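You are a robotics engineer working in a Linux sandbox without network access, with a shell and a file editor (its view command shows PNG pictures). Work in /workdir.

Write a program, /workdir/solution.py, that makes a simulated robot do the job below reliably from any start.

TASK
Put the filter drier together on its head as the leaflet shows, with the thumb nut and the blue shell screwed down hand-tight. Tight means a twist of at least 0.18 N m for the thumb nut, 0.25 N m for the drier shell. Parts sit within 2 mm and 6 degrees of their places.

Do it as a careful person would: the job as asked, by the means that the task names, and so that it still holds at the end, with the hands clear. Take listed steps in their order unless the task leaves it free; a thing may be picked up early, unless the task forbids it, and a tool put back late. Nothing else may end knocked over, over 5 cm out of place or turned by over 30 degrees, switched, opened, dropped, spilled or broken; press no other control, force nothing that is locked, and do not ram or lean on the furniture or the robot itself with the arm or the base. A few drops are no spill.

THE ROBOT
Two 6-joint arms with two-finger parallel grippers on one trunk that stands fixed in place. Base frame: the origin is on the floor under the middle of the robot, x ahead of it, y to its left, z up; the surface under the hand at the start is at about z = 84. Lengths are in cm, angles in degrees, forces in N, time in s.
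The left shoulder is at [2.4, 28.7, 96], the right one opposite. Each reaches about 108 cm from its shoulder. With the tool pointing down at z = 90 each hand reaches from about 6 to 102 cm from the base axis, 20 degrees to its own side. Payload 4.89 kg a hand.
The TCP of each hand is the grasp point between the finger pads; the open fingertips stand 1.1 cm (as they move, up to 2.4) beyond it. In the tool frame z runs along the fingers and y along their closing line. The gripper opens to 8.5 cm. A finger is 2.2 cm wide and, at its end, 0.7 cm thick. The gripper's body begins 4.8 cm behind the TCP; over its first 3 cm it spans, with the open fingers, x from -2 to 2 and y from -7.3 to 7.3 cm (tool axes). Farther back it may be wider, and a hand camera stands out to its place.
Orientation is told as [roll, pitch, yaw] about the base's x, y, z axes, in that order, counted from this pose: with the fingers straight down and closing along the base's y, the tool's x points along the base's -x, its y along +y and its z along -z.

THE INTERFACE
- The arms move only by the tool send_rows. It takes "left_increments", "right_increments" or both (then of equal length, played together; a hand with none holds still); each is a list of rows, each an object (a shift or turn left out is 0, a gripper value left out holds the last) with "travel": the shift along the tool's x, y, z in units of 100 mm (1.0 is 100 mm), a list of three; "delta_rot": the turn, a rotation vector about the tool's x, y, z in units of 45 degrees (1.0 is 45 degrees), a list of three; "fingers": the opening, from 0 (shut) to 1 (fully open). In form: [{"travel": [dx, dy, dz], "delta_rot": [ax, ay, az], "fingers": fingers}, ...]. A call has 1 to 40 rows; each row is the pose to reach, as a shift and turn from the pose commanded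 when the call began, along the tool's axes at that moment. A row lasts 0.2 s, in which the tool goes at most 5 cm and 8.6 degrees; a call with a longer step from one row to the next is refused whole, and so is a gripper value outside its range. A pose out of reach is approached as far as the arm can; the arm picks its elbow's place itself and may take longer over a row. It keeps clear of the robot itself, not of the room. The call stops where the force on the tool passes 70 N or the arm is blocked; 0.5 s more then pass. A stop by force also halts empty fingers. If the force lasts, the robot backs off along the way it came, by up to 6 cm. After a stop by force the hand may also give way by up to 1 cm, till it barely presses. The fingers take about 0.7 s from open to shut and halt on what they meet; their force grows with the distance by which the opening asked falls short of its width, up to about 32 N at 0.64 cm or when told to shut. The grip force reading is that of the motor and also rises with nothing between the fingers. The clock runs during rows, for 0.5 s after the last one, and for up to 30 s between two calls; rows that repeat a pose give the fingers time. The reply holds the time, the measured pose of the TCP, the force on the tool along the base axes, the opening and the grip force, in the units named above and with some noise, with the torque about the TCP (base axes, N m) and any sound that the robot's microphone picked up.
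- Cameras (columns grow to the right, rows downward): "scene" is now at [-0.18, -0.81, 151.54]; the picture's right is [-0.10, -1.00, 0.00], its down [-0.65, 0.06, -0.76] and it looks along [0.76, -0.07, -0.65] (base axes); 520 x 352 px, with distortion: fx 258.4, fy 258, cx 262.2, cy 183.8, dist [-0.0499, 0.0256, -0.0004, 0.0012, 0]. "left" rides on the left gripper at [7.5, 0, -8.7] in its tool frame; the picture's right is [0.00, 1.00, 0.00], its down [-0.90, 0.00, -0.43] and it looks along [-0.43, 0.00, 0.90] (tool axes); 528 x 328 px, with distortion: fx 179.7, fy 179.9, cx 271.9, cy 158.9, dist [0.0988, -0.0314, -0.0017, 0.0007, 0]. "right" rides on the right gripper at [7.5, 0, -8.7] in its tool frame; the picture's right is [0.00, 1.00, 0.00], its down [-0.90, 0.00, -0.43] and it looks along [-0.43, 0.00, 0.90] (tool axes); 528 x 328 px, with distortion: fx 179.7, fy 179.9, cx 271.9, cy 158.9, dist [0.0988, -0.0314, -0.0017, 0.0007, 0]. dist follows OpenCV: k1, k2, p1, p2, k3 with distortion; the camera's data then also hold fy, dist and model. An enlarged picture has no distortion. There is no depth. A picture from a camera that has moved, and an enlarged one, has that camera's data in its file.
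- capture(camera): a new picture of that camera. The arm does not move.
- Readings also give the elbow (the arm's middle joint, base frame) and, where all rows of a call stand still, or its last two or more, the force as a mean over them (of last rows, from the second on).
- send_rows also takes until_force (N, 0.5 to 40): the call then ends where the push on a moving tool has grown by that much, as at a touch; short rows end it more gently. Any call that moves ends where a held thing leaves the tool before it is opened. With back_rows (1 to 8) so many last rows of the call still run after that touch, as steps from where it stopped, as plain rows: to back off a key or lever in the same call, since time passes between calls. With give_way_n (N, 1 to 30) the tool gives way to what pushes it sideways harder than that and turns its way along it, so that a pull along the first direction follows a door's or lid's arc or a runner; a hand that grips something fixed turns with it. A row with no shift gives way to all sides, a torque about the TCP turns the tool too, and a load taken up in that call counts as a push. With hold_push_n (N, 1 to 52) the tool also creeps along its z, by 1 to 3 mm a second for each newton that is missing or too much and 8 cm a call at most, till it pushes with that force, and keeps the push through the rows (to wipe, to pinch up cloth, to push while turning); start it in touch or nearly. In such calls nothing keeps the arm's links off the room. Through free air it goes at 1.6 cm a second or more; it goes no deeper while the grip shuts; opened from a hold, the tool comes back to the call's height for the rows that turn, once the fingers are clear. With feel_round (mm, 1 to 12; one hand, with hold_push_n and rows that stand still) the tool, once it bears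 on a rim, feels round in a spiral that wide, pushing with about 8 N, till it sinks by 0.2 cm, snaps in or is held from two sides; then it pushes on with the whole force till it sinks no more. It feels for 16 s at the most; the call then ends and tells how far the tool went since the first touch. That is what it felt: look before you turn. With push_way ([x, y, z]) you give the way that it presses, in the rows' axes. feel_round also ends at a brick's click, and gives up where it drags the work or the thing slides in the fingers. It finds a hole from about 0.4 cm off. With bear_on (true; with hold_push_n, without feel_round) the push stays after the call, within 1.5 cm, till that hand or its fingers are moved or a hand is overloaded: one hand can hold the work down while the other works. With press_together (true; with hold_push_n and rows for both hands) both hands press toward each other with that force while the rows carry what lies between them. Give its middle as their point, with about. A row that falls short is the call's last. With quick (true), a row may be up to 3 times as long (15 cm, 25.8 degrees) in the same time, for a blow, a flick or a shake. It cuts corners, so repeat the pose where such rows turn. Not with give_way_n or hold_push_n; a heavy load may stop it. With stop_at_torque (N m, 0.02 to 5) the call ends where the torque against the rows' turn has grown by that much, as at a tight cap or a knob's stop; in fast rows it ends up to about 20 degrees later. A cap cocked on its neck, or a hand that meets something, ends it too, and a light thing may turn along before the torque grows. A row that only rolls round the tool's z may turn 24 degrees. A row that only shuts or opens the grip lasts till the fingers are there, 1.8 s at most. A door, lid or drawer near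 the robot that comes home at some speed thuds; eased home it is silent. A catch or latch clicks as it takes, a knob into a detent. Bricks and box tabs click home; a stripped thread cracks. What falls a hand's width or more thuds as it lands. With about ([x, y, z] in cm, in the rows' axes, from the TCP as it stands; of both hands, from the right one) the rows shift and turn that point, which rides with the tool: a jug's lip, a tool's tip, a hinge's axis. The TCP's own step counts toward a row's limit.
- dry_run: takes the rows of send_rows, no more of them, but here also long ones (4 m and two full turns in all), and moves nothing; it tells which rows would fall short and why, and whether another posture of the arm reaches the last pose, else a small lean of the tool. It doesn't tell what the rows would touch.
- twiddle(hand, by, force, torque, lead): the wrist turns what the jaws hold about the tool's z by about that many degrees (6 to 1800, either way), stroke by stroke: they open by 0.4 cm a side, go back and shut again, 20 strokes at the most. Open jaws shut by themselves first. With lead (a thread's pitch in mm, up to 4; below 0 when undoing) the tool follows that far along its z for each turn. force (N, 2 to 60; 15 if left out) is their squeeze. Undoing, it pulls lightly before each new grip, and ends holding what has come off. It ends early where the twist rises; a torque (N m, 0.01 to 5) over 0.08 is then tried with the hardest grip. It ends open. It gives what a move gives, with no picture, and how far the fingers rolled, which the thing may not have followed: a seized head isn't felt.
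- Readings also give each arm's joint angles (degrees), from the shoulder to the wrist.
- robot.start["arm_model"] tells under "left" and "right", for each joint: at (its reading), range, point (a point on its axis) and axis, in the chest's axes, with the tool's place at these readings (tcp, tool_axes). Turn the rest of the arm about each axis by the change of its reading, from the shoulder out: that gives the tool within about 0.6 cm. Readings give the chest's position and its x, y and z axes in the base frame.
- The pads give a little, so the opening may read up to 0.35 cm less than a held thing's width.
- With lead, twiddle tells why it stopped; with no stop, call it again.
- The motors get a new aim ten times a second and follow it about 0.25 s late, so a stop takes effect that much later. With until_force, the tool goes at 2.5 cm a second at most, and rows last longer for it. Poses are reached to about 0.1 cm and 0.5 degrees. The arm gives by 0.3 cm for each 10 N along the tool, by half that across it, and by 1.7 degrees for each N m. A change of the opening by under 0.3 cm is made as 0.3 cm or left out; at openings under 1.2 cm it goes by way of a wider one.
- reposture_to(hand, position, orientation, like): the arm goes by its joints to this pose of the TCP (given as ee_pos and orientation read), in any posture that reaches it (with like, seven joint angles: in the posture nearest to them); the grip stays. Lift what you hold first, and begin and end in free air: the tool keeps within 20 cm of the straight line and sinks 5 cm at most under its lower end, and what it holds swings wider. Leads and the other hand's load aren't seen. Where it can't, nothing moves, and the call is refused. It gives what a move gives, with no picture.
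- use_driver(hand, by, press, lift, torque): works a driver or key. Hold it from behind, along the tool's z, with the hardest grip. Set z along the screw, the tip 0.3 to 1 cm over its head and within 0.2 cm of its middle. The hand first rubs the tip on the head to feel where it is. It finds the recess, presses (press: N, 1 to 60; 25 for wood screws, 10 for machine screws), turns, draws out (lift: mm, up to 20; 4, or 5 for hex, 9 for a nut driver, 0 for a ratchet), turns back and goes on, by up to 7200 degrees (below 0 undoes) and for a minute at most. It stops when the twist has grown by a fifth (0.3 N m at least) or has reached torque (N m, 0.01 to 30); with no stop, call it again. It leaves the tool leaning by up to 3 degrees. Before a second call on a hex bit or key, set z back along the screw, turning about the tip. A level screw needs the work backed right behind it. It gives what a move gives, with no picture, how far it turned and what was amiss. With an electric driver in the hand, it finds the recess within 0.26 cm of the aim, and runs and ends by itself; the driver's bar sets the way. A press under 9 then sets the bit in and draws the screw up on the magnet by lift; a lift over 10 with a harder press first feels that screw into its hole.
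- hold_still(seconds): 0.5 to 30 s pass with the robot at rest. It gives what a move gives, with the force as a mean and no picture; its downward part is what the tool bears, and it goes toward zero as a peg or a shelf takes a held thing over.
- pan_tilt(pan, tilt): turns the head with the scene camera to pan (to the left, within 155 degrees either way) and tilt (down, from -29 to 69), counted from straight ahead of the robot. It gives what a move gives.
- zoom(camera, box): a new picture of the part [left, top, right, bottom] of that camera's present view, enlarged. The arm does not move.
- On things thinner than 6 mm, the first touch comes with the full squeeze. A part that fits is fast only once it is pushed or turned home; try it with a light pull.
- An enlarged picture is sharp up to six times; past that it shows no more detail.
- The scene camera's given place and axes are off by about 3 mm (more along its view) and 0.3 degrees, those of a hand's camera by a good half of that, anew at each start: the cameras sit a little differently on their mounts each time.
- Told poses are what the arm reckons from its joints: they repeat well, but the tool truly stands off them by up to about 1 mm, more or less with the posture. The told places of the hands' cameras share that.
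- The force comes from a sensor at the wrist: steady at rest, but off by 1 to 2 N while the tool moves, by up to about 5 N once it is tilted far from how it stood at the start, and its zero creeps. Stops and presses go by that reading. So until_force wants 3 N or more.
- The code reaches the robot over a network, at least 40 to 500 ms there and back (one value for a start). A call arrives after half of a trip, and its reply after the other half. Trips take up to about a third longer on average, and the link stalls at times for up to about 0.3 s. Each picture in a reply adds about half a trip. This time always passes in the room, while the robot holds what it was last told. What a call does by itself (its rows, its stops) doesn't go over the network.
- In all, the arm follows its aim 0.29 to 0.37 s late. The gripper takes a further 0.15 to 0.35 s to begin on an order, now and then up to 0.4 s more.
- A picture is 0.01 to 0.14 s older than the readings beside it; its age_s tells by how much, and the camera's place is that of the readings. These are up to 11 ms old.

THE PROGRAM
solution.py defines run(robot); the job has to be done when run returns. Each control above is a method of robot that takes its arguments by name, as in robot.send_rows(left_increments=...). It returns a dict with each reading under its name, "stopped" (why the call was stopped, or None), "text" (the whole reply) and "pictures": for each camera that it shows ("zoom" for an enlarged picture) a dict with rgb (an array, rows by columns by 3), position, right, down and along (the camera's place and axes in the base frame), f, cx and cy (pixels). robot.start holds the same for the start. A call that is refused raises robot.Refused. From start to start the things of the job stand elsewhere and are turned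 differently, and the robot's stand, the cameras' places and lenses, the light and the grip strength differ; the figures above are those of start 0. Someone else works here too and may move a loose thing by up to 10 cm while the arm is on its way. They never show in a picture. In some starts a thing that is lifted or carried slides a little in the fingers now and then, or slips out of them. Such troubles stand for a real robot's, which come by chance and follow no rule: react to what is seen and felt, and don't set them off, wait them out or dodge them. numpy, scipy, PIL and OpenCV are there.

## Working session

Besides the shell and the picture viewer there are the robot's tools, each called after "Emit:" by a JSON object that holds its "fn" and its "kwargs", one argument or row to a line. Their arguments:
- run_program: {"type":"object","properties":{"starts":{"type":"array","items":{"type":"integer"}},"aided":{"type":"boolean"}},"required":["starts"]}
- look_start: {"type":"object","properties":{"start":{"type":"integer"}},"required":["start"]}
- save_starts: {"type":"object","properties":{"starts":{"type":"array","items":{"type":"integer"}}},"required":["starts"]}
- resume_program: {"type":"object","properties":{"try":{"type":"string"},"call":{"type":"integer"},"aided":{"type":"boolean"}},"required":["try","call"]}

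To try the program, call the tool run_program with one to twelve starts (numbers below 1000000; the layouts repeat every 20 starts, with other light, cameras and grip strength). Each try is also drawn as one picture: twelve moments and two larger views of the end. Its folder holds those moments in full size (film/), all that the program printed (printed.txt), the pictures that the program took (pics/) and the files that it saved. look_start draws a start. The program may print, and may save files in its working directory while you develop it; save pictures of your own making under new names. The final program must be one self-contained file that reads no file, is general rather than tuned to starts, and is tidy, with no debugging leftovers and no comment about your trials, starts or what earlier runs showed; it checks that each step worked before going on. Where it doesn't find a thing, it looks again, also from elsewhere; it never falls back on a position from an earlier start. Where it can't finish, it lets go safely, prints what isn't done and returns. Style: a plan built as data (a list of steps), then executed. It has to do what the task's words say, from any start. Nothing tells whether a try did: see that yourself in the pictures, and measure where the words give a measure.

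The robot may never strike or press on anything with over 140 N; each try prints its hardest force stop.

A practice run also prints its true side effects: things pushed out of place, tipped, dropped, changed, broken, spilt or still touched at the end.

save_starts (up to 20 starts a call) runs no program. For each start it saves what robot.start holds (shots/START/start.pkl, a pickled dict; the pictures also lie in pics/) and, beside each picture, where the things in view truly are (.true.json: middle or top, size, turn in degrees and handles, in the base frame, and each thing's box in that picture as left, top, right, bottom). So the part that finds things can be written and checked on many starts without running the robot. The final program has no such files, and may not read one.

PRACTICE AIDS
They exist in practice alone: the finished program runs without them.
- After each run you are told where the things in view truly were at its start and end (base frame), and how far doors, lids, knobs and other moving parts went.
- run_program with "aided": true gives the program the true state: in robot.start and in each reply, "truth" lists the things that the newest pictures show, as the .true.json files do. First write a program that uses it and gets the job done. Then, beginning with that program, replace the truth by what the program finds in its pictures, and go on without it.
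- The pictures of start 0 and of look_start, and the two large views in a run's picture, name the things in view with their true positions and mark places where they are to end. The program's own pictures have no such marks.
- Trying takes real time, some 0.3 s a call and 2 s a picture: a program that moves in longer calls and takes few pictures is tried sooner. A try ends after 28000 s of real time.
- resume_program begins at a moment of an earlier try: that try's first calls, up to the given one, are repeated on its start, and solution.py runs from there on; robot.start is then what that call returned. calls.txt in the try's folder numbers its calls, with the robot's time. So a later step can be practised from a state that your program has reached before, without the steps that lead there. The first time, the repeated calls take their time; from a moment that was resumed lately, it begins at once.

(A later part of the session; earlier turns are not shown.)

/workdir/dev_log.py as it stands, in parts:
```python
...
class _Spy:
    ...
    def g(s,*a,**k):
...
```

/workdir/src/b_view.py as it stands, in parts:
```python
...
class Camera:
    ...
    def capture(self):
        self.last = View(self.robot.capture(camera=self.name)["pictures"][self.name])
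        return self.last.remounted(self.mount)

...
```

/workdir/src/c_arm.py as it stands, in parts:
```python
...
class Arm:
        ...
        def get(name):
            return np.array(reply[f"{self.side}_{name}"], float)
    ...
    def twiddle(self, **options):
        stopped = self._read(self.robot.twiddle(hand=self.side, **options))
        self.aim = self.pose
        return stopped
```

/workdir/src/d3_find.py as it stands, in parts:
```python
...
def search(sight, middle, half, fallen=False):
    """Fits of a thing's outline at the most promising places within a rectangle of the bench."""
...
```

Emit:
{"fn": "run_program", "kwargs": {
  "starts": [3,5,13,14,15,16,17,18,19],
  "aided": true
}}

```text
start 3: the program ran to its end; ended at 729 s after 253 calls; force stops 0; side effects: none; picture: runs/018_start3/film.png
truly, at the start (base frame, cm): sealing ring middle [66.0, 11.0, 85.7], turned -90.0 degrees; strainer middle [63.8, -0.7, 84.6], turned 90.0 degrees; desiccant core middle [80.6, 7.0, 87.0], turned -126.0 degrees; thumb nut middle [57.9, -3.5, 84.7], turned -177.0 degrees; drier shell middle [76.8, -13.6, 86.9], turned 157.0 degrees; vice jaw middle [56.0, 36.0, 91.0], slid to 0.0 (shut 0.0, open 8.0); vice screw bar middle [48.5, 36.0, 88.6], turned to 0.0 degrees (shut 0.0, open 200.0)
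truly, at the end (base frame, cm): sealing ring middle [75.0, -3.0, 87.8], turned -70.0 degrees; strainer middle [75.0, -3.0, 89.6], turned 68.0 degrees; desiccant core middle [75.0, -3.1, 93.2], turned -142.0 degrees; thumb nut middle [75.0, -3.0, 96.9], turned -176.0 degrees; drier shell middle [75.0, -3.0, 93.4], turned 145.0 degrees; vice screw bar middle [48.5, 36.0, 88.6], turned to 0.0 degrees (shut 0.0, open 200.0); vice jaw middle [56.0, 36.0, 91.0], slid to 0.0 (shut 0.0, open 8.0)
truly, parts that move: vice jaw slides from 0 (shut) to 80 (open) mm: 0 at the start, 0 to 0 on the way, 0 at the end; vice screw bar turns from 0 (shut) to 200 (open) degrees: 0 at the start, 0 to 0 on the way, 0 at the end; left carton flap turns from 0 (shut) to 190 (open) degrees: 100 at the start, 100 to 100 on the way, 100 at the end; back carton flap turns from 0 (shut) to 190 (open) degrees: 104 at the start, 104 to 104 on the way, 104 at the end
put the desiccant core on: the desiccant core is not where it was seen
The filter drier is assembled and tight.

start 5: the program ran to its end; ended at 761 s after 280 calls; force stops 0; side effects: none; picture: runs/018_start5/film.png
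truly, at the start (base frame, cm): sealing ring middle [51.0, 21.0, 85.7], turned -90.0 degrees; strainer middle [48.8, 14.2, 84.6], turned -29.0 degrees; desiccant core middle [53.7, -2.7, 87.0], turned 18.0 degrees; thumb nut middle [47.0, 7.4, 84.7], turned 14.0 degrees; drier shell middle [51.8, -13.0, 86.9], turned 33.0 degrees; left carton flap middle [76.3, -32.5, 108.1], turned to 100.0 degrees (shut 0.0, open 190.0); vice jaw middle [41.0, 46.0, 91.0], slid to 0.0 (shut 0.0, open 8.0); vice screw bar middle [33.5, 46.0, 88.6], turned to 0.0 degrees (shut 0.0, open 200.0); back carton flap middle [93.1, -27.3, 108.1], turned to 104.0 degrees (shut 0.0, open 190.0); front carton flap middle [86.1, -46.8, 108.3], turned to 98.0 degrees (shut 0.0, open 190.0)
truly, at the end (base frame, cm): sealing ring middle [60.0, 7.0, 87.8], turned -90.0 degrees; strainer middle [60.0, 7.0, 89.6], turned -13.0 degrees; desiccant core middle [60.0, 6.9, 93.2], turned 41.0 degrees; thumb nut middle [60.0, 7.0, 96.8], turned 6.0 degrees; drier shell middle [60.0, 7.0, 93.4], turned -153.0 degrees; vice jaw middle [41.0, 46.0, 91.0], slid to 0.0 (shut 0.0, open 8.0); vice screw bar middle [33.5, 46.0, 88.6], turned to 0.0 degrees (shut 0.0, open 200.0)
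truly, parts that move: left carton flap turns from 0 (shut) to 190 (open) degrees: 100 at the start, 100 to 100 on the way, 100 at the end; vice jaw slides from 0 (shut) to 80 (open) mm: 0 at the start, 0 to 0 on the way, 0 at the end; vice screw bar turns from 0 (shut) to 200 (open) degrees: 0 at the start, 0 to 0 on the way, 0 at the end; back carton flap turns from 0 (shut) to 190 (open) degrees: 104 at the start, 104 to 104 on the way, 104 at the end; front carton flap turns from 0 (shut) to 190 (open) degrees: 98 at the start, 98 to 98 on the way, 98 at the end
put the desiccant core on: the desiccant core slipped out of the fingers
put the shell on: the drier shell slipped out of the fingers
The filter drier is assembled and tight.

start 13: the program ran to its end; ended at 1380 s after 259 calls; force stops 0; side effects: none; picture: runs/018_start13/film.png
truly, at the start (base frame, cm): sealing ring middle [56.0, 16.0, 85.7], turned -90.0 degrees; strainer middle [64.4, 17.7, 84.6], turned 164.0 degrees; desiccant core middle [49.9, 23.7, 87.0], turned 69.0 degrees; thumb nut middle [75.2, -0.5, 84.7], turned 15.0 degrees; drier shell middle [59.9, -12.9, 86.9], turned -19.0 degrees; vice jaw middle [46.0, 41.0, 91.0], slid to 0.0 (shut 0.0, open 8.0); vice screw bar middle [38.5, 41.0, 88.6], turned to 0.0 degrees (shut 0.0, open 200.0)
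truly, at the end (base frame, cm): sealing ring middle [65.0, 2.0, 87.8], turned -86.0 degrees; strainer middle [65.0, 2.0, 89.6], turned -172.0 degrees; desiccant core middle [65.0, 1.9, 93.2], turned 49.0 degrees; thumb nut middle [65.0, 2.0, 96.8], turned -3.0 degrees; drier shell middle [59.9, -12.9, 86.9], turned -19.0 degrees; vice jaw middle [46.0, 41.0, 91.0], slid to 0.0 (shut 0.0, open 8.0); vice screw bar middle [38.5, 41.0, 88.6], turned to 0.0 degrees (shut 0.0, open 200.0)
truly, parts that move: vice jaw slides from 0 (shut) to 80 (open) mm: 0 at the start, 0 to 0 on the way, 0 at the end; vice screw bar turns from 0 (shut) to 200 (open) degrees: 0 at the start, 0 to 0 on the way, 0 at the end; left carton flap turns from 0 (shut) to 190 (open) degrees: 100 at the start, 100 to 100 on the way, 100 at the end; back carton flap turns from 0 (shut) to 190 (open) degrees: 104 at the start, 104 to 104 on the way, 104 at the end
put the sealing ring on: the sealing ring does not go over the rod
screw the thumb nut down: the thumb nut does not come tight
screw the thumb nut down: the thumb nut does not come tight
screw the thumb nut down: the thumb nut does not come tight
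Not done: screw the thumb nut down; put the shell on; screw the shell down; take the hands clear

start 14: the program ran to its end; ended at 681 s after 234 calls; force stops 0; side effects: none; picture: runs/018_start14/film.png
truly, at the start (base frame, cm): sealing ring middle [65.8, 16.5, 85.7], turned -89.0 degrees; strainer middle [78.2, 16.5, 84.6], turned -170.0 degrees; desiccant core middle [58.0, 13.7, 87.0], turned -90.0 degrees; thumb nut middle [85.0, 12.3, 84.7], turned 72.0 degrees; drier shell middle [61.3, 0.3, 86.9], turned -127.0 degrees; vice jaw middle [56.0, 41.0, 91.0], slid to 0.0 (shut 0.0, open 8.0); vice screw bar middle [48.5, 41.0, 88.6], turned to 0.0 degrees (shut 0.0, open 200.0)
truly, at the end (base frame, cm): sealing ring middle [75.0, 1.9, 87.8], turned -90.0 degrees; strainer middle [75.0, 2.0, 89.6], turned 176.0 degrees; desiccant core middle [75.0, 2.0, 93.2], turned -91.0 degrees; thumb nut middle [75.0, 2.0, 96.8], turned 86.0 degrees; drier shell middle [75.0, 2.0, 93.4], turned 165.0 degrees; vice screw bar middle [48.5, 41.0, 88.6], turned to 0.0 degrees (shut 0.0, open 200.0); vice jaw middle [56.0, 41.0, 91.0], slid to 0.0 (shut 0.0, open 8.0)
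truly, parts that move: vice jaw slides from 0 (shut) to 80 (open) mm: 0 at the start, 0 to 0 on the way, 0 at the end; vice screw bar turns from 0 (shut) to 200 (open) degrees: 0 at the start, 0 to 0 on the way, 0 at the end; left carton flap turns from 0 (shut) to 190 (open) degrees: 100 at the start, 100 to 100 on the way, 100 at the end; back carton flap turns from 0 (shut) to 190 (open) degrees: 104 at the start, 104 to 104 on the way, 104 at the end
The filter drier is assembled and tight.

start 15: the program ran to its end; ended at 702 s after 263 calls; force stops 0; side effects: none; picture: runs/018_start15/film.png
truly, at the start (base frame, cm): sealing ring middle [61.0, 5.2, 85.7], turned -91.0 degrees; strainer middle [58.1, -2.4, 84.6], turned 90.0 degrees; desiccant core middle [73.7, 11.1, 87.0], turned 90.0 degrees; thumb nut middle [71.0, 2.2, 84.7], turned 87.0 degrees; drier shell middle [73.5, -17.0, 86.9], turned 5.0 degrees; vice jaw middle [51.0, 31.0, 91.0], slid to 0.0 (shut 0.0, open 8.0); vice screw bar middle [43.5, 31.0, 88.6], turned to 0.0 degrees (shut 0.0, open 200.0); left carton flap middle [86.3, -47.5, 108.1], turned to 100.0 degrees (shut 0.0, open 190.0)
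truly, at the end (base frame, cm): sealing ring middle [70.0, -8.1, 87.8], turned -74.0 degrees; strainer middle [70.0, -8.0, 89.6], turned 30.0 degrees; desiccant core middle [70.1, -8.0, 93.2], turned 75.0 degrees; thumb nut middle [70.0, -8.0, 96.8], turned -175.0 degrees; drier shell middle [70.0, -8.0, 93.4], turned -123.0 degrees; vice screw bar middle [43.5, 31.0, 88.6], turned to 0.0 degrees (shut 0.0, open 200.0); vice jaw middle [51.0, 31.0, 91.0], slid to 0.0 (shut 0.0, open 8.0)
truly, parts that move: vice jaw slides from 0 (shut) to 80 (open) mm: 0 at the start, 0 to 0 on the way, 0 at the end; vice screw bar turns from 0 (shut) to 200 (open) degrees: 0 at the start, 0 to 0 on the way, 0 at the end; left carton flap turns from 0 (shut) to 190 (open) degrees: 100 at the start, 100 to 100 on the way, 100 at the end; back carton flap turns from 0 (shut) to 190 (open) degrees: 104 at the start, 104 to 104 on the way, 104 at the end
The filter drier is assembled and tight.

start 16: the program ran to its end; ended at 731 s after 262 calls; force stops 0; side effects: none; picture: runs/018_start16/film.png
truly, at the start (base frame, cm): sealing ring middle [71.0, 16.0, 85.7], turned -90.0 degrees; strainer middle [87.9, 15.1, 84.6], turned 1.0 degrees; desiccant core middle [71.8, 8.3, 87.0], turned -76.0 degrees; thumb nut middle [69.1, -7.7, 84.7], turned -50.0 degrees; drier shell middle [63.4, 2.9, 86.9], turned 79.0 degrees; vice jaw middle [61.0, 41.0, 91.0], slid to 0.0 (shut 0.0, open 8.0); vice screw bar middle [53.5, 41.0, 88.6], turned to 0.0 degrees (shut 0.0, open 200.0)
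truly, at the end (base frame, cm): sealing ring middle [80.0, 1.9, 87.8], turned -51.0 degrees; strainer middle [80.0, 2.0, 89.6], turned -6.0 degrees; desiccant core middle [80.1, 2.0, 93.2], turned -75.0 degrees; thumb nut middle [80.0, 2.0, 96.9], turned -19.0 degrees; drier shell middle [80.0, 2.0, 93.4], turned -166.0 degrees; vice screw bar middle [53.5, 41.0, 88.6], turned to 0.0 degrees (shut 0.0, open 200.0); vice jaw middle [61.0, 41.0, 91.0], slid to 0.0 (shut 0.0, open 8.0)
truly, parts that move: vice jaw slides from 0 (shut) to 80 (open) mm: 0 at the start, 0 to 0 on the way, 0 at the end; vice screw bar turns from 0 (shut) to 200 (open) degrees: 0 at the start, 0 to 0 on the way, 0 at the end; left carton flap turns from 0 (shut) to 190 (open) degrees: 100 at the start, 100 to 100 on the way, 100 at the end; back carton flap turns from 0 (shut) to 190 (open) degrees: 104 at the start, 104 to 104 on the way, 104 at the end; front carton flap turns from 0 (shut) to 190 (open) degrees: 98 at the start, 98 to 98 on the way, 98 at the end
put the strainer on: the fingers did not get a hold on the strainer
The filter drier is assembled and tight.

start 17: the program ran to its end; ended at 628 s after 236 calls; force stops 0; side effects: none; picture: runs/018_start17/film.png
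truly, at the start (base frame, cm): sealing ring middle [55.4, 1.3, 85.7], turned -93.0 degrees; strainer middle [64.0, -0.6, 84.6], turned 71.0 degrees; desiccant core middle [71.1, 11.5, 87.0], turned 140.0 degrees; thumb nut middle [73.8, -2.1, 84.7], turned -3.0 degrees; drier shell middle [67.4, -32.7, 86.9], turned -29.0 degrees; vice jaw middle [46.0, 26.0, 91.0], slid to 0.0 (shut 0.0, open 8.0); vice screw bar middle [38.5, 26.0, 88.6], turned to 0.0 degrees (shut 0.0, open 200.0); left carton flap middle [81.3, -52.5, 108.1], turned to 100.0 degrees (shut 0.0, open 190.0)
truly, at the end (base frame, cm): sealing ring middle [64.9, -13.0, 87.8], turned -45.0 degrees; strainer middle [65.0, -13.0, 89.6], turned 87.0 degrees; desiccant core middle [65.0, -13.0, 93.2], turned 125.0 degrees; thumb nut middle [65.0, -13.0, 96.9], turned 14.0 degrees; drier shell middle [65.0, -13.0, 93.4], turned 165.0 degrees; vice jaw middle [46.0, 26.0, 91.0], slid to 0.0 (shut 0.0, open 8.0); vice screw bar middle [38.5, 26.0, 88.6], turned to 0.0 degrees (shut 0.0, open 200.0)
truly, parts that move: vice jaw slides from 0 (shut) to 80 (open) mm: 0 at the start, 0 to 0 on the way, 0 at the end; vice screw bar turns from 0 (shut) to 200 (open) degrees: 0 at the start, 0 to 0 on the way, 0 at the end; left carton flap turns from 0 (shut) to 190 (open) degrees: 100 at the start, 100 to 100 on the way, 100 at the end; back carton flap turns from 0 (shut) to 190 (open) degrees: 104 at the start, 104 to 104 on the way, 104 at the end; front carton flap turns from 0 (shut) to 190 (open) degrees: 98 at the start, 98 to 98 on the way, 98 at the end
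The filter drier is assembled and tight.

start 18: the program ran to its end; ended at 795 s after 269 calls; force stops 0; side effects: none; picture: runs/018_start18/film.png
truly, at the start (base frame, cm): sealing ring middle [56.0, 21.1, 85.7], turned -86.0 degrees; strainer middle [52.6, 6.7, 84.6], turned 73.0 degrees; desiccant core middle [60.0, 29.9, 87.0], turned 145.0 degrees; thumb nut middle [71.2, 17.5, 84.7], turned 138.0 degrees; drier shell middle [51.7, -5.7, 86.9], turned 156.0 degrees; vice jaw middle [46.0, 46.0, 91.0], slid to 0.0 (shut 0.0, open 8.0); vice screw bar middle [38.5, 46.0, 88.6], turned to 0.0 degrees (shut 0.0, open 200.0)
truly, at the end (base frame, cm): sealing ring middle [65.0, 7.0, 87.8], turned -132.0 degrees; strainer middle [65.0, 7.0, 89.6], turned 58.0 degrees; desiccant core middle [65.0, 7.0, 93.2], turned 157.0 degrees; thumb nut middle [65.0, 7.0, 96.9], turned 134.0 degrees; drier shell middle [65.0, 7.0, 93.4], turned -152.0 degrees; vice jaw middle [46.0, 46.0, 91.0], slid to 0.0 (shut 0.0, open 8.0); vice screw bar middle [38.5, 46.0, 88.6], turned to 0.0 degrees (shut 0.0, open 200.0)
truly, parts that move: vice jaw slides from 0 (shut) to 80 (open) mm: 0 at the start, 0 to 0 on the way, 0 at the end; vice screw bar turns from 0 (shut) to 200 (open) degrees: 0 at the start, 0 to 0 on the way, 0 at the end; left carton flap turns from 0 (shut) to 190 (open) degrees: 100 at the start, 100 to 100 on the way, 100 at the end; back carton flap turns from 0 (shut) to 190 (open) degrees: 104 at the start, 104 to 104 on the way, 104 at the end; front carton flap turns from 0 (shut) to 190 (open) degrees: 98 at the start, 98 to 98 on the way, 98 at the end
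put the thumb nut on: the fingers did not get a hold on the thumb nut
The filter drier is assembled and tight.

start 19: the program ran to its end; ended at 686 s after 242 calls; force stops 0; side effects: none; picture: runs/018_start19/film.png
truly, at the start (base frame, cm): sealing ring middle [61.0, 1.0, 85.7], turned -90.0 degrees; strainer middle [83.1, -4.0, 84.6], turned 178.0 degrees; desiccant core middle [55.1, -8.4, 87.0], turned -70.0 degrees; thumb nut middle [64.0, -27.3, 84.7], turned 24.0 degrees; drier shell middle [77.8, -23.3, 86.9], turned -17.0 degrees; vice jaw middle [51.0, 26.0, 91.0], slid to 0.0 (shut 0.0, open 8.0); vice screw bar middle [43.5, 26.0, 88.6], turned to 0.0 degrees (shut 0.0, open 200.0); left carton flap middle [86.3, -52.5, 108.1], turned to 100.0 degrees (shut 0.0, open 190.0)
truly, at the end (base frame, cm): sealing ring middle [70.0, -13.0, 87.8], turned -87.0 degrees; strainer middle [70.0, -13.0, 89.6], turned -176.0 degrees; desiccant core middle [70.1, -13.0, 93.2], turned -70.0 degrees; thumb nut middle [70.0, -13.0, 96.8], turned 42.0 degrees; drier shell middle [70.0, -13.0, 93.4], turned -136.0 degrees; vice screw bar middle [43.5, 26.0, 88.6], turned to 0.0 degrees (shut 0.0, open 200.0); vice jaw middle [51.0, 26.0, 91.0], slid to 0.0 (shut 0.0, open 8.0)
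truly, parts that move: vice jaw slides from 0 (shut) to 80 (open) mm: 0 at the start, 0 to 0 on the way, 0 at the end; vice screw bar turns from 0 (shut) to 200 (open) degrees: 0 at the start, 0 to 0 on the way, 0 at the end; left carton flap turns from 0 (shut) to 190 (open) degrees: 100 at the start, 100 to 100 on the way, 100 at the end; back carton flap turns from 0 (shut) to 190 (open) degrees: 104 at the start, 104 to 104 on the way, 104 at the end
The filter drier is assembled and tight.
```

```bash
cd /workdir; grep -v "pick_out\|: done" runs/018_start13/detail.txt | cut -c1-220 | tail -75
```

```text
2-8 t=8 look_for_head: [64.2   1.94 84.  ] tilt 90 az 2 sc 0.63
8-11 t=12 look_for_head: [64.21  1.97 84.  ] tilt 90 az 2 sc 0.62
18-41 t=79 calibrate: [('left', array([64.97,  2.07, 84.  ]), array([-0.02,  0.16, -0.08, -0.02, -0.01,  0.03])), ('right', array([64.94,  2.18, 84.  ]), array([-0.04, -0.  , -0.03,  0.04, -0.04,  0.07]))] scene [-0.13 -
41-49 t=85 find ring: [55.95 15.92 85.7 ] tilt 0 az 0 sc 0.88 | err [-0.05 -0.08 -0.  ] tilt 0 yaw -90.0
49-49 t=85 plan_grasp ring: right tilt 28 cost 0.3
51-52 t=100 look_at r ring: [55.96 16.17 85.7 ] tilt 0 az 0 sc 0.91 | err [-0.04  0.17 -0.  ] tilt 0 yaw -90.0
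59-60 t=113 look_in_hand r: [55.72 15.87 90.34] tilt 0 az -180 sc 0.78 | err [-0.28 -0.23  0.44] tilt 6 yaw -89.0 open 0.65
61-62 t=117 look_in_hand r: [ 65.03   2.19 100.15] tilt 0 az -45 sc 0.79 | err [-0.27 -0.21  0.35] tilt 6 yaw -89.0 open 0.65
      [67 t=128] send_rows: stopped in row 4 (right hand): the force on the tool changed by as much as 
64-68 t=129 sink r: False z 90.51 end 89.55 xy [-0.04  0.04] F [-0.4  0.2 -0.8] M [-0.08  0.01  0.03]
68-68 t=129 feel_in r: False z 90.51 xy [-0.04  0.04]
69-70 t=132 look_in_hand r: [ 64.86   2.11 100.3 ] tilt 0 az -45 sc 0.77 | err [-0.34 -0.29  0.4 ] tilt 9 yaw -89.0 open 0.65
      [76 t=144] send_rows: stopped in row 4 (right hand): the force on the tool changed by as much as 
73-77 t=145 sink r: False z 90.69 end 89.55 xy [ 0.1  -0.02] F [0.4 0.3 0.3] M [-0.13 -0.01  0.02]
77-77 t=145 feel_in r: False z 90.69 xy [ 0.1  -0.02]
78-79 t=148 look_in_hand r: [ 65.01   2.15 100.1 ] tilt 0 az -45 sc 0.78 | err [-0.29 -0.25  0.5 ] tilt 9 yaw -89.0 open 0.65
      [83 t=158] send_rows: stopped in row 15 (right hand): the force on the tool changed by as much as
81-84 t=159 sink r: False z 90.77 end 89.55 xy [ 0.05 -0.01] F [ 0.4 -0.3 -0.7] M [-0.12  0.02  0.03]
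84-84 t=159 feel_in r: False z 90.77 xy [ 0.05 -0.01]
41-85 t=162 put_on ring !! the sealing ring does not go over the rod
      [89 t=186] send_rows: stopped in row 13 (right hand): the force on the tool changed by as much as
91-99 t=195 find ring: [64.98  2.13 88.1 ] tilt 2 az 165 sc 0.74 | err [-0.02  0.13 -0.3 ] tilt 13 yaw -86.0
99-101 t=208 inspect ring: [64.99  2.04 88.29] tilt 12 az 164 sc 0.86 | err [-0.01  0.04 -0.11] tilt 13 yaw -86.0
110-113 t=238 inspect ring: [64.97  2.21 87.72] tilt 0 az 84 sc 0.60 | err [-0.03  0.21 -0.08] tilt 0 yaw -86.0
113-121 t=243 find strainer: [64.24 17.63 84.6 ] tilt 0 az 0 sc 0.76 | err [-0.16 -0.07  0.  ] tilt 0 yaw 164.0
121-121 t=243 plan_grasp strainer: left tilt 30 cost 1.0
123-124 t=257 look_at l strainer: [64.41 17.74 84.6 ] tilt 0 az 0 sc 0.82 | err [ 0.01  0.04 -0.  ] tilt 0 yaw 164.0
132-133 t=271 look_in_hand l: [64.36 17.62 88.59] tilt 0 az 124 sc 0.83 | err [-0.04  0.02 -0.01] tilt 0 yaw 164.0 open 4.28
134-135 t=275 look_in_hand l: [ 65.15   2.2  100.62] tilt 0 az -75 sc 0.79 | err [-0.05 -0.    0.02] tilt 0 yaw -166.0 open 4.28
138-141 t=288 sink l: True z 89.58 end 89.60 xy [0.04 0.  ] F [-0.6 -0.9  3.3] M [-0.04 -0.04  0.08]
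143-146 t=296 inspect strainer: [64.96  2.09 89.73] tilt 0 az 3 sc 0.79 | err [-0.04  0.09  0.13] tilt 0 yaw -169.0
146-154 t=302 find core: [49.8  23.46 87.  ] tilt 0 az 0 sc 0.79 | err [-0.1  -0.24  0.  ] tilt 0 yaw 69.0
154-154 t=302 plan_grasp core: right tilt 0 cost 0.0
156-157 t=316 look_at r core: [49.81 23.77 87.  ] tilt 0 az 0 sc 0.77 | err [-0.09  0.07  0.  ] tilt 0 yaw 69.0
165-166 t=330 look_in_hand r: [49.69 23.79 91.01] tilt 0 az 0 sc 0.74 | err [-0.11  0.09  0.01] tilt 0 yaw 69.0 open 4.19
167-168 t=335 look_in_hand r: [ 64.95   2.21 102.85] tilt 0 az -60 sc 0.74 | err [-0.05  0.11  0.05] tilt 0 yaw 54.0 open 4.19
169-172 t=345 sink r: True z 93.21 end 93.20 xy [0.02 0.01] F [-0.1 -0.3  3. ] M [-0.04  0.26  0.05]
174-177 t=352 inspect core: [64.93  2.14 93.33] tilt 0 az 37 sc 0.71 | err [-0.17  0.14  0.13] tilt 0 yaw 54.0
177-185 t=358 find nut: [75.04 -0.27 84.65] tilt 0 az 0 sc 0.83 | err [-0.16  0.23 -0.05] tilt 0 yaw 15.0
185-185 t=358 plan_grasp nut: right tilt 0 cost 0.0
187-188 t=370 look_at r nut: [75.18 -0.3  84.65] tilt 0 az 0 sc 0.80 | err [-0.02  0.2  -0.05] tilt 0 yaw 15.0
196-197 t=384 look_in_hand r: [75.1  -0.11 88.66] tilt 0 az -177 sc 0.77 | err [-0.    0.19 -0.04] tilt 0 yaw 17.0 open 2.57
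198-199 t=388 look_in_hand r: [ 64.91   2.24 100.6 ] tilt 0 az -60 sc 0.75 | err [ 0.01  0.24 -0.1 ] tilt 0 yaw 17.0 open 2.57
      [202 t=394] send_rows: stopped in row 4 (right hand): the force on the tool changed by as much as 
200-203 t=396 sink r: True z 97.52 end 97.60 xy [0.03 0.03] F [-1.   0.  -0.2] M [-0.08  0.17  0.05]
205-208 t=403 inspect nut: [64.92  2.16 97.64] tilt 0 az -67 sc 0.66 | err [-0.08  0.16  0.04] tilt 0 yaw 17.0
      [218 t=483] twiddle:  fingers rolled: 1050.0 strokes: 7
      [219 t=546] twiddle:  fingers rolled: 910.0 strokes: 6
      [220 t=606] twiddle: it turns too hard, or the strokes slip, at about 0.23 N m fingers rolled: 320.0 strokes: 7
221-224 t=612 inspect nut: [64.94  2.18 96.88] tilt 0 az 103 sc 0.82 | err [-0.06  0.18  0.08] tilt 0 yaw 31.0
208-224 t=612 screw_down nut !! the thumb nut does not come tight
      [234 t=699] twiddle:  fingers rolled: 590.0 strokes: 8
      [235 t=780] twiddle:  fingers rolled: 543.0 strokes: 10
      [236 t=842] twiddle:  fingers rolled: 800.0 strokes: 5
      [237 t=913] twiddle:  fingers rolled: 910.0 strokes: 6
      [238 t=1004] twiddle:  fingers rolled: 657.0 strokes: 9
239-242 t=1009 inspect nut: [64.93  2.12 97.03] tilt 0 az -6 sc 0.79 | err [-0.07  0.12  0.23] tilt 0 yaw 0.0
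224-242 t=1009 screw_down nut !! the thumb nut does not come tight
      [250 t=1089] twiddle:  fingers rolled: 578.0 strokes: 7
      [251 t=1149] twiddle:  fingers rolled: 621.0 strokes: 7
      [252 t=1216] twiddle:  fingers rolled: 700.0 strokes: 7
      [253 t=1288] twiddle:  fingers rolled: 900.0 strokes: 6
      [254 t=1369] twiddle:  fingers rolled: 691.0 strokes: 8
255-258 t=1375 inspect nut: [64.94  2.11 97.02] tilt 0 az 180 sc 0.79 | err [-0.06  0.11  0.22] tilt 0 yaw -3.0
242-258 t=1375 screw_down nut !! the thumb nut does not come tight
calls 259 cpu 51
```

```bash
cd /workdir && grep -h "twiddle" runs/018_*/detail.txt runs/015_*/detail.txt | cut -c1-260
```

```text
      [218 t=483] twiddle:  fingers rolled: 1050.0 strokes: 7
      [219 t=546] twiddle:  fingers rolled: 910.0 strokes: 6
      [220 t=606] twiddle: it turns too hard, or the strokes slip, at about 0.23 N m fingers rolled: 320.0 strokes: 7
      [234 t=699] twiddle:  fingers rolled: 590.0 strokes: 8
      [235 t=780] twiddle:  fingers rolled: 543.0 strokes: 10
      [236 t=842] twiddle:  fingers rolled: 800.0 strokes: 5
      [237 t=913] twiddle:  fingers rolled: 910.0 strokes: 6
      [238 t=1004] twiddle:  fingers rolled: 657.0 strokes: 9
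      [250 t=1089] twiddle:  fingers rolled: 578.0 strokes: 7
      [251 t=1149] twiddle:  fingers rolled: 621.0 strokes: 7
      [252 t=1216] twiddle:  fingers rolled: 700.0 strokes: 7
      [253 t=1288] twiddle:  fingers rolled: 900.0 strokes: 6
      [254 t=1369] twiddle:  fingers rolled: 691.0 strokes: 8
      [177 t=388] twiddle:  fingers rolled: 1040.0 strokes: 7
      [178 t=453] twiddle:  fingers rolled: 900.0 strokes: 6
      [179 t=489] twiddle: the twist at the wrist rose to the torque asked for fingers rolled: 232.0 strokes: 4
      [228 t=647] twiddle:  fingers rolled: 1040.0 strokes: 7
      [229 t=670] twiddle: the twist at the wrist rose to the torque asked for fingers rolled: 38.0 strokes: 2
      [201 t=418] twiddle:  fingers rolled: 1050.0 strokes: 7
      [202 t=483] twiddle:  fingers rolled: 900.0 strokes: 6
      [203 t=518] twiddle: the twist at the wrist rose to the torque asked for fingers rolled: 202.0 strokes: 4
      [257 t=669] twiddle:  fingers rolled: 1060.0 strokes: 7
      [258 t=692] twiddle: the twist at the wrist rose to the torque asked for fingers rolled: 18.0 strokes: 2
      [209 t=442] twiddle:  fingers rolled: 1040.0 strokes: 7
      [210 t=507] twiddle:  fingers rolled: 900.0 strokes: 6
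      [211 t=543] twiddle: the twist at the wrist rose to the torque asked for fingers rolled: 207.0 strokes: 4
      [256 t=696] twiddle:  fingers rolled: 1040.0 strokes: 7
      [257 t=719] twiddle: the twist at the wrist rose to the torque asked for fingers rolled: 38.0 strokes: 2
      [179 t=362] twiddle:  fingers rolled: 1040.0 strokes: 7
      [180 t=424] twiddle:  fingers rolled: 900.0 strokes: 6
      [181 t=459] twiddle: the twist at the wrist rose to the torque asked for fingers rolled: 211.0 strokes: 4
      [230 t=596] twiddle:  fingers rolled: 1040.0 strokes: 7
      [231 t=619] twiddle: the twist at the wrist rose to the torque asked for fingers rolled: 40.0 strokes: 2
      [214 t=500] twiddle:  fingers rolled: 1040.0 strokes: 7
      [215 t=565] twiddle:  fingers rolled: 900.0 strokes: 6
      [216 t=600] twiddle: the twist at the wrist rose to the torque asked for fingers rolled: 207.0 strokes: 4
      [263 t=760] twiddle:  fingers rolled: 1050.0 strokes: 7
      [264 t=782] twiddle: the twist at the wrist rose to the torque asked for fingers rolled: 28.0 strokes: 2
      [179 t=387] twiddle:  fingers rolled: 1040.0 strokes: 7
      [180 t=450] twiddle:  fingers rolled: 900.0 strokes: 6
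      [181 t=498] twiddle: the twist at the wrist rose to the torque asked for fingers rolled: 245.0 strokes: 5
      [236 t=653] twiddle:  fingers rolled: 1040.0 strokes: 7
      [237 t=676] twiddle: the twist at the wrist rose to the torque asked for fingers rolled: 39.0 strokes: 2
      [192 t=429] twiddle:  fingers rolled: 1060.0 strokes: 7
      [193 t=496] twiddle:  fingers rolled: 900.0 strokes: 6
      [194 t=532] twiddle: the twist at the wrist rose to the torque asked for fingers rolled: 186.0 strokes: 4
      [247 t=696] twiddle:  fingers rolled: 1060.0 strokes: 7
      [248 t=718] twiddle: the twist at the wrist rose to the torque asked for fingers rolled: 18.0 strokes: 2
      [205 t=435] twiddle:  fingers rolled: 1050.0 strokes: 7
      [206 t=500] twiddle:  fingers rolled: 900.0 strokes: 6
      [207 t=535] twiddle: the twist at the wrist rose to the torque asked for fingers rolled: 200.0 strokes: 4
      [274 t=727] twiddle:  fingers rolled: 1040.0 strokes: 7
      [275 t=751] twiddle: the twist at the wrist rose to the torque asked for fingers rolled: 37.0 strokes: 2
      [217 t=512] twiddle:  fingers rolled: 1060.0 strokes: 7
      [218 t=578] twiddle:  fingers rolled: 900.0 strokes: 6
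      [219 t=613] twiddle: the twist at the wrist rose to the torque asked for fingers rolled: 181.0 strokes: 4
      [268 t=767] twiddle:  fingers rolled: 1060.0 strokes: 7
      [269 t=789] twiddle: the twist at the wrist rose to the torque asked for fingers rolled: 24.0 strokes: 2
      [243 t=615] twiddle:  fingers rolled: 1060.0 strokes: 7
      [244 t=679] twiddle:  fingers rolled: 900.0 strokes: 6
      [245 t=718] twiddle: the twist at the wrist rose to the torque asked for fingers rolled: 258.0 strokes: 4
      [292 t=879] twiddle:  fingers rolled: 1040.0 strokes: 7
      [293 t=902] twiddle: the twist at the wrist rose to the torque asked for fingers rolled: 39.0 strokes: 2
      [174 t=408] twiddle:  fingers rolled: 1050.0 strokes: 7
      [175 t=473] twiddle:  fingers rolled: 900.0 strokes: 6
      [176 t=509] twiddle: the twist at the wrist rose to the torque asked for fingers rolled: 186.0 strokes: 4
      [225 t=667] twiddle:  fingers rolled: 1050.0 strokes: 7
      [226 t=691] twiddle: the twist at the wrist rose to the torque asked for fingers rolled: 27.0 strokes: 2
      [237 t=543] twiddle:  fingers rolled: 1060.0 strokes: 7
      [238 t=608] twiddle:  fingers rolled: 900.0 strokes: 6
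      [239 t=643] twiddle: the twist at the wrist rose to the torque asked for fingers rolled: 186.0 strokes: 4
      [172 t=388] twiddle:  fingers rolled: 1060.0 strokes: 7
      [173 t=452] twiddle:  fingers rolled: 900.0 strokes: 6
      [174 t=490] twiddle: the twist at the wrist rose to the torque asked for fingers rolled: 191.0 strokes: 4
      [223 t=648] twiddle:  fingers rolled: 1060.0 strokes: 7
      [224 t=671] twiddle: the twist at the wrist rose to the torque asked for fingers rolled: 33.0 strokes: 2
      [184 t=413] twiddle:  fingers rolled: 1070.0 strokes: 7
      [185 t=477] twiddle:  fingers rolled: 900.0 strokes: 6
      [186 t=513] twiddle: the twist at the wrist rose to the torque asked for fingers rolled: 186.0 strokes: 4
      [236 t=675] twiddle:  fingers rolled: 1070.0 strokes: 7
      [237 t=697] twiddle: the twist at the wrist rose to the torque asked for fingers rolled: 8.0 strokes: 2
      [169 t=399] twiddle:  fingers rolled: 1050.0 strokes: 7
      [170 t=463] twiddle:  fingers rolled: 900.0 strokes: 6
      [171 t=498] twiddle: the twist at the wrist rose to the torque asked for fingers rolled: 194.0 strokes: 4
      [222 t=654] twiddle:  fingers rolled: 1060.0 strokes: 7
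      [223 t=676] twiddle: the twist at the wrist rose to the torque asked for fingers rolled: 19.0 strokes: 2
```

```bash
cd /workdir && cat > t_a.py <<'EOF'
import glob,re
for f in sorted(glob.glob('runs/01[458]_*/detail.txt')):
    L=open(f).read().split('\n')
    for name in ('nut','shell'):
        out=[];roll=0;arm=''
        for l in L:
            m=re.search(r'fingers rolled: ([\d.]+) strokes: (\d+)',l)
            if m: roll+=float(m.group(1))
            if 'inspect' in l:
                if 'inspect '+name in l and 'yaw' in l: out.append((float(l.split('yaw')[-1]),roll))
                roll=0
        print(f.split('/')[1],name,[(a[0],b[0],'turn',(a[0]-b[0]+180)%360-180,'rolled',b[1],'slip',round((b[1]-(a[0]-b[0])+180)%360-180)) for a,b in zip(out,out[1:])])
    print('   ',[l.split('calibrate:')[1][:200] for l in L if 'calibrate:' in l][0].replace('array','') if 0 else '',end='')
    print()
EOF
python3 t_a.py | grep -v "^ *$"; cat runs/018_start13/calls.txt | sed -n 205,224p | cut -c1-220
```

```text
014_start1 nut [(169.0, -175.0, 'turn', -16.0, 'rolled', 2146.0, 'slip', 2)]
014_start1 shell [(-152.0, -152.0, 'turn', 0.0, 'rolled', 1078.0, 'slip', -2)]
015_start11 nut [(149.0, 161.0, 'turn', -12.0, 'rolled', 2141.0, 'slip', -7)]
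015_start11 shell [(-150.0, -157.0, 'turn', 7.0, 'rolled', 1084.0, 'slip', -3)]
015_start12 nut [(-175.0, -159.0, 'turn', -16.0, 'rolled', 2218.0, 'slip', 74)]
015_start12 shell [(150.0, 151.0, 'turn', -1.0, 'rolled', 1079.0, 'slip', 0)]
015_start2 nut [(168.0, -173.0, 'turn', -19.0, 'rolled', 2136.0, 'slip', -5)]
015_start2 shell [(160.0, 159.0, 'turn', 1.0, 'rolled', 1077.0, 'slip', -4)]
015_start3 nut [(168.0, -176.0, 'turn', -16.0, 'rolled', 2146.0, 'slip', 2)]
015_start3 shell []
015_start5 nut []
015_start5 shell []
015_start6 nut [(43.0, 59.0, 'turn', -16.0, 'rolled', 2151.0, 'slip', 7)]
015_start6 shell [(-74.0, -74.0, 'turn', 0.0, 'rolled', 1093.0, 'slip', 13)]
015_start8 nut [(121.0, 138.0, 'turn', -17.0, 'rolled', 2156.0, 'slip', 13)]
015_start8 shell [(-165.0, -165.0, 'turn', 0.0, 'rolled', 1078.0, 'slip', -2)]
015_start9 nut [(142.0, 159.0, 'turn', -17.0, 'rolled', 2144.0, 'slip', 1)]
015_start9 shell [(-150.0, -150.0, 'turn', 0.0, 'rolled', 1079.0, 'slip', -1)]
018_start13 nut [(17.0, 31.0, 'turn', -14.0, 'rolled', 2280.0, 'slip', 134), (31.0, 0.0, 'turn', 31.0, 'rolled', 3500.0, 'slip', -131), (0.0, -3.0, 'turn', 3.0, 'rolled', 3490.0, 'slip', -113)]
018_start13 shell []
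018_start14 nut [(72.0, 86.0, 'turn', -14.0, 'rolled', 2172.0, 'slip', 26)]
018_start14 shell [(165.0, 165.0, 'turn', 0.0, 'rolled', 1078.0, 'slip', -2)]
018_start15 nut [(178.0, -175.0, 'turn', -7.0, 'rolled', 2152.0, 'slip', -1)]
018_start15 shell [(-122.0, -123.0, 'turn', 1.0, 'rolled', 1078.0, 'slip', -3)]
018_start16 nut [(-35.0, -19.0, 'turn', -16.0, 'rolled', 2147.0, 'slip', 3)]
018_start16 shell [(-166.0, -166.0, 'turn', 0.0, 'rolled', 1078.0, 'slip', -2)]
018_start17 nut [(-3.0, 14.0, 'turn', -17.0, 'rolled', 2151.0, 'slip', 8)]
018_start17 shell [(166.0, 165.0, 'turn', 1.0, 'rolled', 1080.0, 'slip', -1)]
018_start18 nut [(118.0, 134.0, 'turn', -16.0, 'rolled', 2147.0, 'slip', 3)]
018_start18 shell [(-152.0, -152.0, 'turn', 0.0, 'rolled', 1078.0, 'slip', -2)]
018_start19 nut [(40.0, 42.0, 'turn', -2.0, 'rolled', 2185.0, 'slip', 27)]
018_start19 shell [(-136.0, -136.0, 'turn', 0.0, 'rolled', 1079.0, 'slip', -1)]
018_start3 nut [(168.0, -176.0, 'turn', -16.0, 'rolled', 2146.0, 'slip', 2)]
018_start3 shell [(146.0, 145.0, 'turn', 1.0, 'rolled', 1078.0, 'slip', -3)]
018_start5 nut [(-2.0, 6.0, 'turn', -8.0, 'rolled', 2150.0, 'slip', -2)]
018_start5 shell [(-154.0, -153.0, 'turn', -1.0, 'rolled', 1077.0, 'slip', -2)]
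205 399.4 s send_rows
206 401.4 s send_rows
207 403.2 s send_rows
208 403.4 s zoom
209 405.3 s send_rows
210 407.3 s send_rows
211 408.5 s send_rows
212 409.7 s send_rows
213 410.8 s send_rows
214 413.4 s send_rows
215 414.6 s send_rows
216 415.8 s send_rows
217 416.9 s send_rows
218 483.0 s twiddle
219 546.1 s twiddle
220 606.5 s twiddle
221 608.5 s send_rows
222 610.7 s send_rows
223 612.3 s send_rows
224 612.5 s zoom
```

```bash
cd /workdir && ls runs/018_start13 runs/018_start13/film; cat shots/13/pics/*scene.true.json 2>/dev/null | head -60
```

```text
runs/018_start13:
calls.txt
detail.txt
film
film.png
log.pkl
pics
printed.txt
solution.py

runs/018_start13/film:
00_0s.png
01_35s.png
02_85s.png
03_106s.png
04_151s.png
05_221s.png
06_302s.png
07_378s.png
08_780s.png
09_1004s.png
10_1216s.png
11_1380s.png
{"time_s": 0.0, "things": [{"name": "sealing ring", "centre": [56.0, 16.0, 85.7], "size": [5.8, 5.8, 0.4], "yaw": -90.0, "tilt": 0, "foot_top_z": [85.5, 85.9], "box": [238, 190, 254, 203]}, {"name": "strainer", "centre": [64.4, 17.7, 84.6], "size": [4.3, 4.3, 1.2], "yaw": 164.0, "tilt": 0, "foot_top_z": [84.0, 85.2], "box": [241, 176, 252, 186]}, {"name": "desiccant core", "centre": [49.9, 23.7, 87.0], "size": [4.2, 4.2, 6.0], "yaw": 69.0, "tilt": 0, "foot_top_z": [84.0, 90.0], "box": [212, 194, 227, 215]}, {"name": "thumb nut", "centre": [75.2, -0.5, 84.7], "size": [2.6, 2.6, 1.3], "yaw": 15.0, "tilt": 0, "foot_top_z": [84.0, 85.3], "box": [292, 164, 298, 170]}, {"name": "drier shell", "centre": [59.9, -12.9, 86.9], "size": [5.8, 5.8, 10.9], "yaw": -19.0, "tilt": 90, "foot_top_z": [84.0, 89.8], "box": [316, 180, 340, 211]}, {"name": "vice jaw", "centre": [46.0, 41.0, 91.0], "moves": "slides", "axis": [-1.0, 0.0, 0.0], "now": 0.0, "shut_open": [0.0, 8.0], "box": [134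, 176, 182, 222]}, {"name": "vice screw bar", "centre": [38.5, 41.0, 88.6], "handles": [[38.3, 41.0, 88.6]], "moves": "turns", "axis": [-1.0, 0.0, 0.0], "pivot": [40.1, 41.0, 88.6], "now": 0.0, "shut_open": [0.0, 200.0], "box": [132, 216, 181, 229]}]}
```

```bash
cd /workdir && cat > solution.py <<'EOF'
import numpy as np
def run(robot):
    np.set_printoptions(suppress=True,precision=3)
    def send(rows,**k): return robot.send_rows(right_increments=rows,**k)
    def yaw():
        t=robot.capture(camera='right').get('truth') or []
        t=t if isinstance(t,list) else t.get('things',[])
        return [(x['yaw'],x['centre']) for x in t if x['name']=='thumb nut']
    def show(tag,r,y=True): print(tag,'ori',r['right_orientation'][2],'M',np.array(r['right_moment']),'F',np.array(r['right_wrist_force']),'op',r['right_opening'],'gf',r['right_grip_force'],yaw() if y else '',r['stopped'] or '')
    def roll(a,step=20,**k):
        n=int(abs(a)/step)+1
        return send([{'delta_rot':[0,0,a*min(i,n)/n/45]} for i in range(1,n+4)],**k)
    r=robot.twiddle(hand='right',by=150,lead=1.25);show('tw',r);print(r['right_joint angles'])
    show('back',roll(-100))
    show('grip',send([{'fingers':0}]),False);show('rest',robot.hold_still(seconds=.5))
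    for k in range(22): show(f'{4*(k+1)}',roll(4))
    show('open',send([{'fingers':.42}]));show('rest',robot.hold_still(seconds=.5))
EOF
```

```text
(no output)
```

Emit:
{"fn": "resume_program", "kwargs": {
  "try": "018_start13",
  "call": 219,
  "aided": true
}}

```text
start 13: the program ran to its end; ended at 619 s after 55 calls; force stops 0; side effects: none; picture: runs/019_start13/film.png
truly, at the start (base frame, cm): sealing ring middle [56.0, 16.0, 85.7], turned -90.0 degrees; strainer middle [64.4, 17.7, 84.6], turned 164.0 degrees; desiccant core middle [49.9, 23.7, 87.0], turned 69.0 degrees; thumb nut middle [75.2, -0.5, 84.7], turned 15.0 degrees; drier shell middle [59.9, -12.9, 86.9], turned -19.0 degrees; vice jaw middle [46.0, 41.0, 91.0], slid to 0.0 (shut 0.0, open 8.0); vice screw bar middle [38.5, 41.0, 88.6], turned to 0.0 degrees (shut 0.0, open 200.0)
truly, at the end (base frame, cm): sealing ring middle [65.0, 2.0, 87.8], turned -86.0 degrees; strainer middle [65.0, 2.0, 89.6], turned -170.0 degrees; desiccant core middle [65.1, 2.0, 93.2], turned 53.0 degrees; thumb nut middle [65.0, 2.0, 96.9], turned 32.0 degrees; drier shell middle [59.9, -12.9, 86.9], turned -19.0 degrees; vice jaw middle [46.0, 41.0, 91.0], slid to 0.0 (shut 0.0, open 8.0); leaflet middle [97.5, -1.8, 97.3], turned -96.0 degrees; vice screw bar middle [38.5, 41.0, 88.6], turned to 0.0 degrees (shut 0.0, open 200.0); left carton flap middle [81.3, -37.5, 108.1], turned to 100.0 degrees (shut 0.0, open 190.0)
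truly, parts that move: vice jaw slides from 0 (shut) to 80 (open) mm: 0 at the start, 0 to 0 on the way, 0 at the end; vice screw bar turns from 0 (shut) to 200 (open) degrees: 0 at the start, 0 to 0 on the way, 0 at the end; left carton flap turns from 0 (shut) to 190 (open) degrees: 100 at the start, 100 to 100 on the way, 100 at the end; back carton flap turns from 0 (shut) to 190 (open) degrees: 104 at the start, 104 to 104 on the way, 104 at the end
0.6] op 3.88 gf 0.1 [(68.0, [65.0, 2.0, 96.9])] 
grip ori 0.7 M [-0.16  0.27  0.03] F [ 1.9 -1.   0.8] op 2.6 gf 25.7  
rest ori 0.7 M [-0.12  0.3   0.03] F [ 2.2 -1.6  0.8] op 2.6 gf 26.0 [(68.0, [65.0, 2.0, 96.9])] 
4 ori -3.1 M [-0.13  0.19  0.04] F [1.3 0.7 0.2] op 2.6 gf 25.7 [(64.0, [65.0, 2.0, 96.9])] 
8 ori -7.3 M [-0.1   0.24  0.05] F [1.5 0.8 0.8] op 2.6 gf 26.0 [(60.0, [65.0, 2.0, 96.9])] 
12 ori -11.2 M [-0.2   0.12  0.06] F [0.8 1.5 0.7] op 2.6 gf 25.4 [(56.0, [65.0, 2.0, 96.9])] 
16 ori -15.0 M [-0.1   0.13  0.04] F [0.7 0.8 0.5] op 2.6 gf 25.5 [(52.0, [65.0, 2.0, 96.9])] 
20 ori -19.4 M [-0.1   0.2   0.05] F [1.4 0.7 1. ] op 2.6 gf 25.6 [(48.0, [65.0, 2.0, 96.9])] 
24 ori -23.2 M [-0.14  0.24  0.04] F [1.3 1.  1.1] op 2.6 gf 25.3 [(44.0, [65.0, 2.0, 96.9])] 
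28 ori -27.0 M [-0.16  0.16  0.05] F [1.5 0.8 0.6] op 2.6 gf 25.6 [(40.0, [65.0, 2.0, 96.9])] 
32 ori -31.0 M [-0.03  0.26  0.12] F [1.2 0.4 2.4] op 2.6 gf 26.1 [(37.0, [65.0, 2.0, 96.9])] 
36 ori -35.1 M [-0.16  0.25  0.1 ] F [2.  1.5 1. ] op 2.6 gf 25.3 [(37.0, [65.0, 2.0, 96.9])] 
40 ori -39.1 M [-0.06  0.33  0.1 ] F [1.3 0.1 1.6] op 2.57 gf 25.8 [(37.0, [65.0, 2.0, 96.9])] 
44 ori -43.1 M [-0.01  0.18  0.15] F [0.5 0.8 0.8] op 2.57 gf 26.1 [(35.0, [65.0, 2.0, 96.9])] 
48 ori -47.0 M [-0.09  0.15  0.18] F [0.6 0.6 1. ] op 2.57 gf 25.5 [(34.0, [65.0, 2.0, 96.9])] 
52 ori -51.0 M [0.1  0.11 0.17] F [2.2 0.2 1.4] op 2.57 gf 25.3 [(33.0, [65.0, 2.0, 96.9])] 
56 ori -55.0 M [-0.17  0.33  0.15] F [1.1 0.9 0.6] op 2.6 gf 25.7 [(33.0, [65.0, 2.0, 96.9])] 
60 ori -59.1 M [-0.06  0.27  0.12] F [1.6 0.5 1. ] op 2.6 gf 25.4 [(33.0, [65.0, 2.0, 96.9])] 
64 ori -63.3 M [-0.09  0.2   0.03] F [2.  1.7 0.5] op 2.57 gf 25.8 [(33.0, [65.0, 2.0, 96.9])] 
68 ori -67.1 M [-0.11  0.32  0.09] F [2.  1.  0.2] op 2.57 gf 26.0 [(33.0, [65.0, 2.0, 96.9])] 
72 ori -71.2 M [-0.09  0.45  0.13] F [2.1 0.8 2.3] op 2.57 gf 26.2 [(33.0, [65.0, 2.0, 96.9])] 
76 ori -75.1 M [-0.13  0.35  0.16] F [1.5 0.9 0.8] op 2.6 gf 26.0 [(33.0, [65.0, 2.0, 96.9])] 
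80 ori -79.1 M [-0.16  0.41  0.12] F [2.4 1.5 0.8] op 2.6 gf 25.8 [(33.0, [65.0, 2.0, 96.9])] 
84 ori -83.1 M [0.01 0.11 0.1 ] F [1.6 0.5 0.4] op 2.6 gf 26.0 [(33.0, [65.0, 2.0, 96.9])] 
88 ori -87.2 M [-0.09  0.    0.1 ] F [1.  1.1 0.5] op 2.57 gf 25.5 [(32.0, [65.0, 2.0, 96.9])] 
open ori -87.3 M [-0.17  0.17  0.05] F [1.3 1.4 0.4] op 3.56 gf 0.1 [(32.0, [65.0, 2.0, 96.9])] 
rest ori -87.3 M [-0.17  0.2   0.05] F [1.4 1.3 0.3] op 3.56 gf 0.0 [(32.0, [65.0, 2.0, 96.9])]
```

```bash
cd /workdir && cat > solution.py <<'EOF'
import numpy as np
def run(robot):
    np.set_printoptions(suppress=True,precision=2)
    H='right' if robot.start['right_ee_pos'][2]<105 else 'left'
    def send(rows,**k): return robot.send_rows(**{H+'_increments':rows},**k)
    def yaw():
        t=robot.capture(camera=H).get('truth') or []
        t=t if isinstance(t,list) else t.get('things',[])
        return [x['yaw'] for x in t if x['name'] in('thumb nut','desiccant core')]
    def show(tag,r,y=True): print(tag,r[H+'_orientation'][2],'M',r[H+'_moment'][2],'gf',r[H+'_grip_force'],yaw() if y else '',(r['stopped'] or '')[:17])
    def roll(a,step=20,**k):
        n=int(abs(a)/step)+1
        return send([{'delta_rot':[0,0,a*min(i,n)/n/45]} for i in range(1,n+2)],**k)
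    r=robot.twiddle(hand=H,by=180,lead=1.25);show('tw',r)
    roll(-100)
    def ladder(sign,ts):
        for t in ts:
            r=send([{'fingers':.42}]);m=r[H+'_moment'][2];g=send([{'fingers':0}])
            show(f'{sign*t} from {g[H+"_orientation"][2]} M0 {m}',roll(sign*30,1,stop_at_torque=t))
    ladder(1,(.06,.06,.1));ladder(-1,(.05,.1));ladder(1,(.1,.15,.2));ladder(-1,(.05,.1,.15,.2));ladder(1,(.2,.25,.3,.35));ladder(-1,(.1,.15,.2,.25,.3))
EOF
```

```text
(no output)
```

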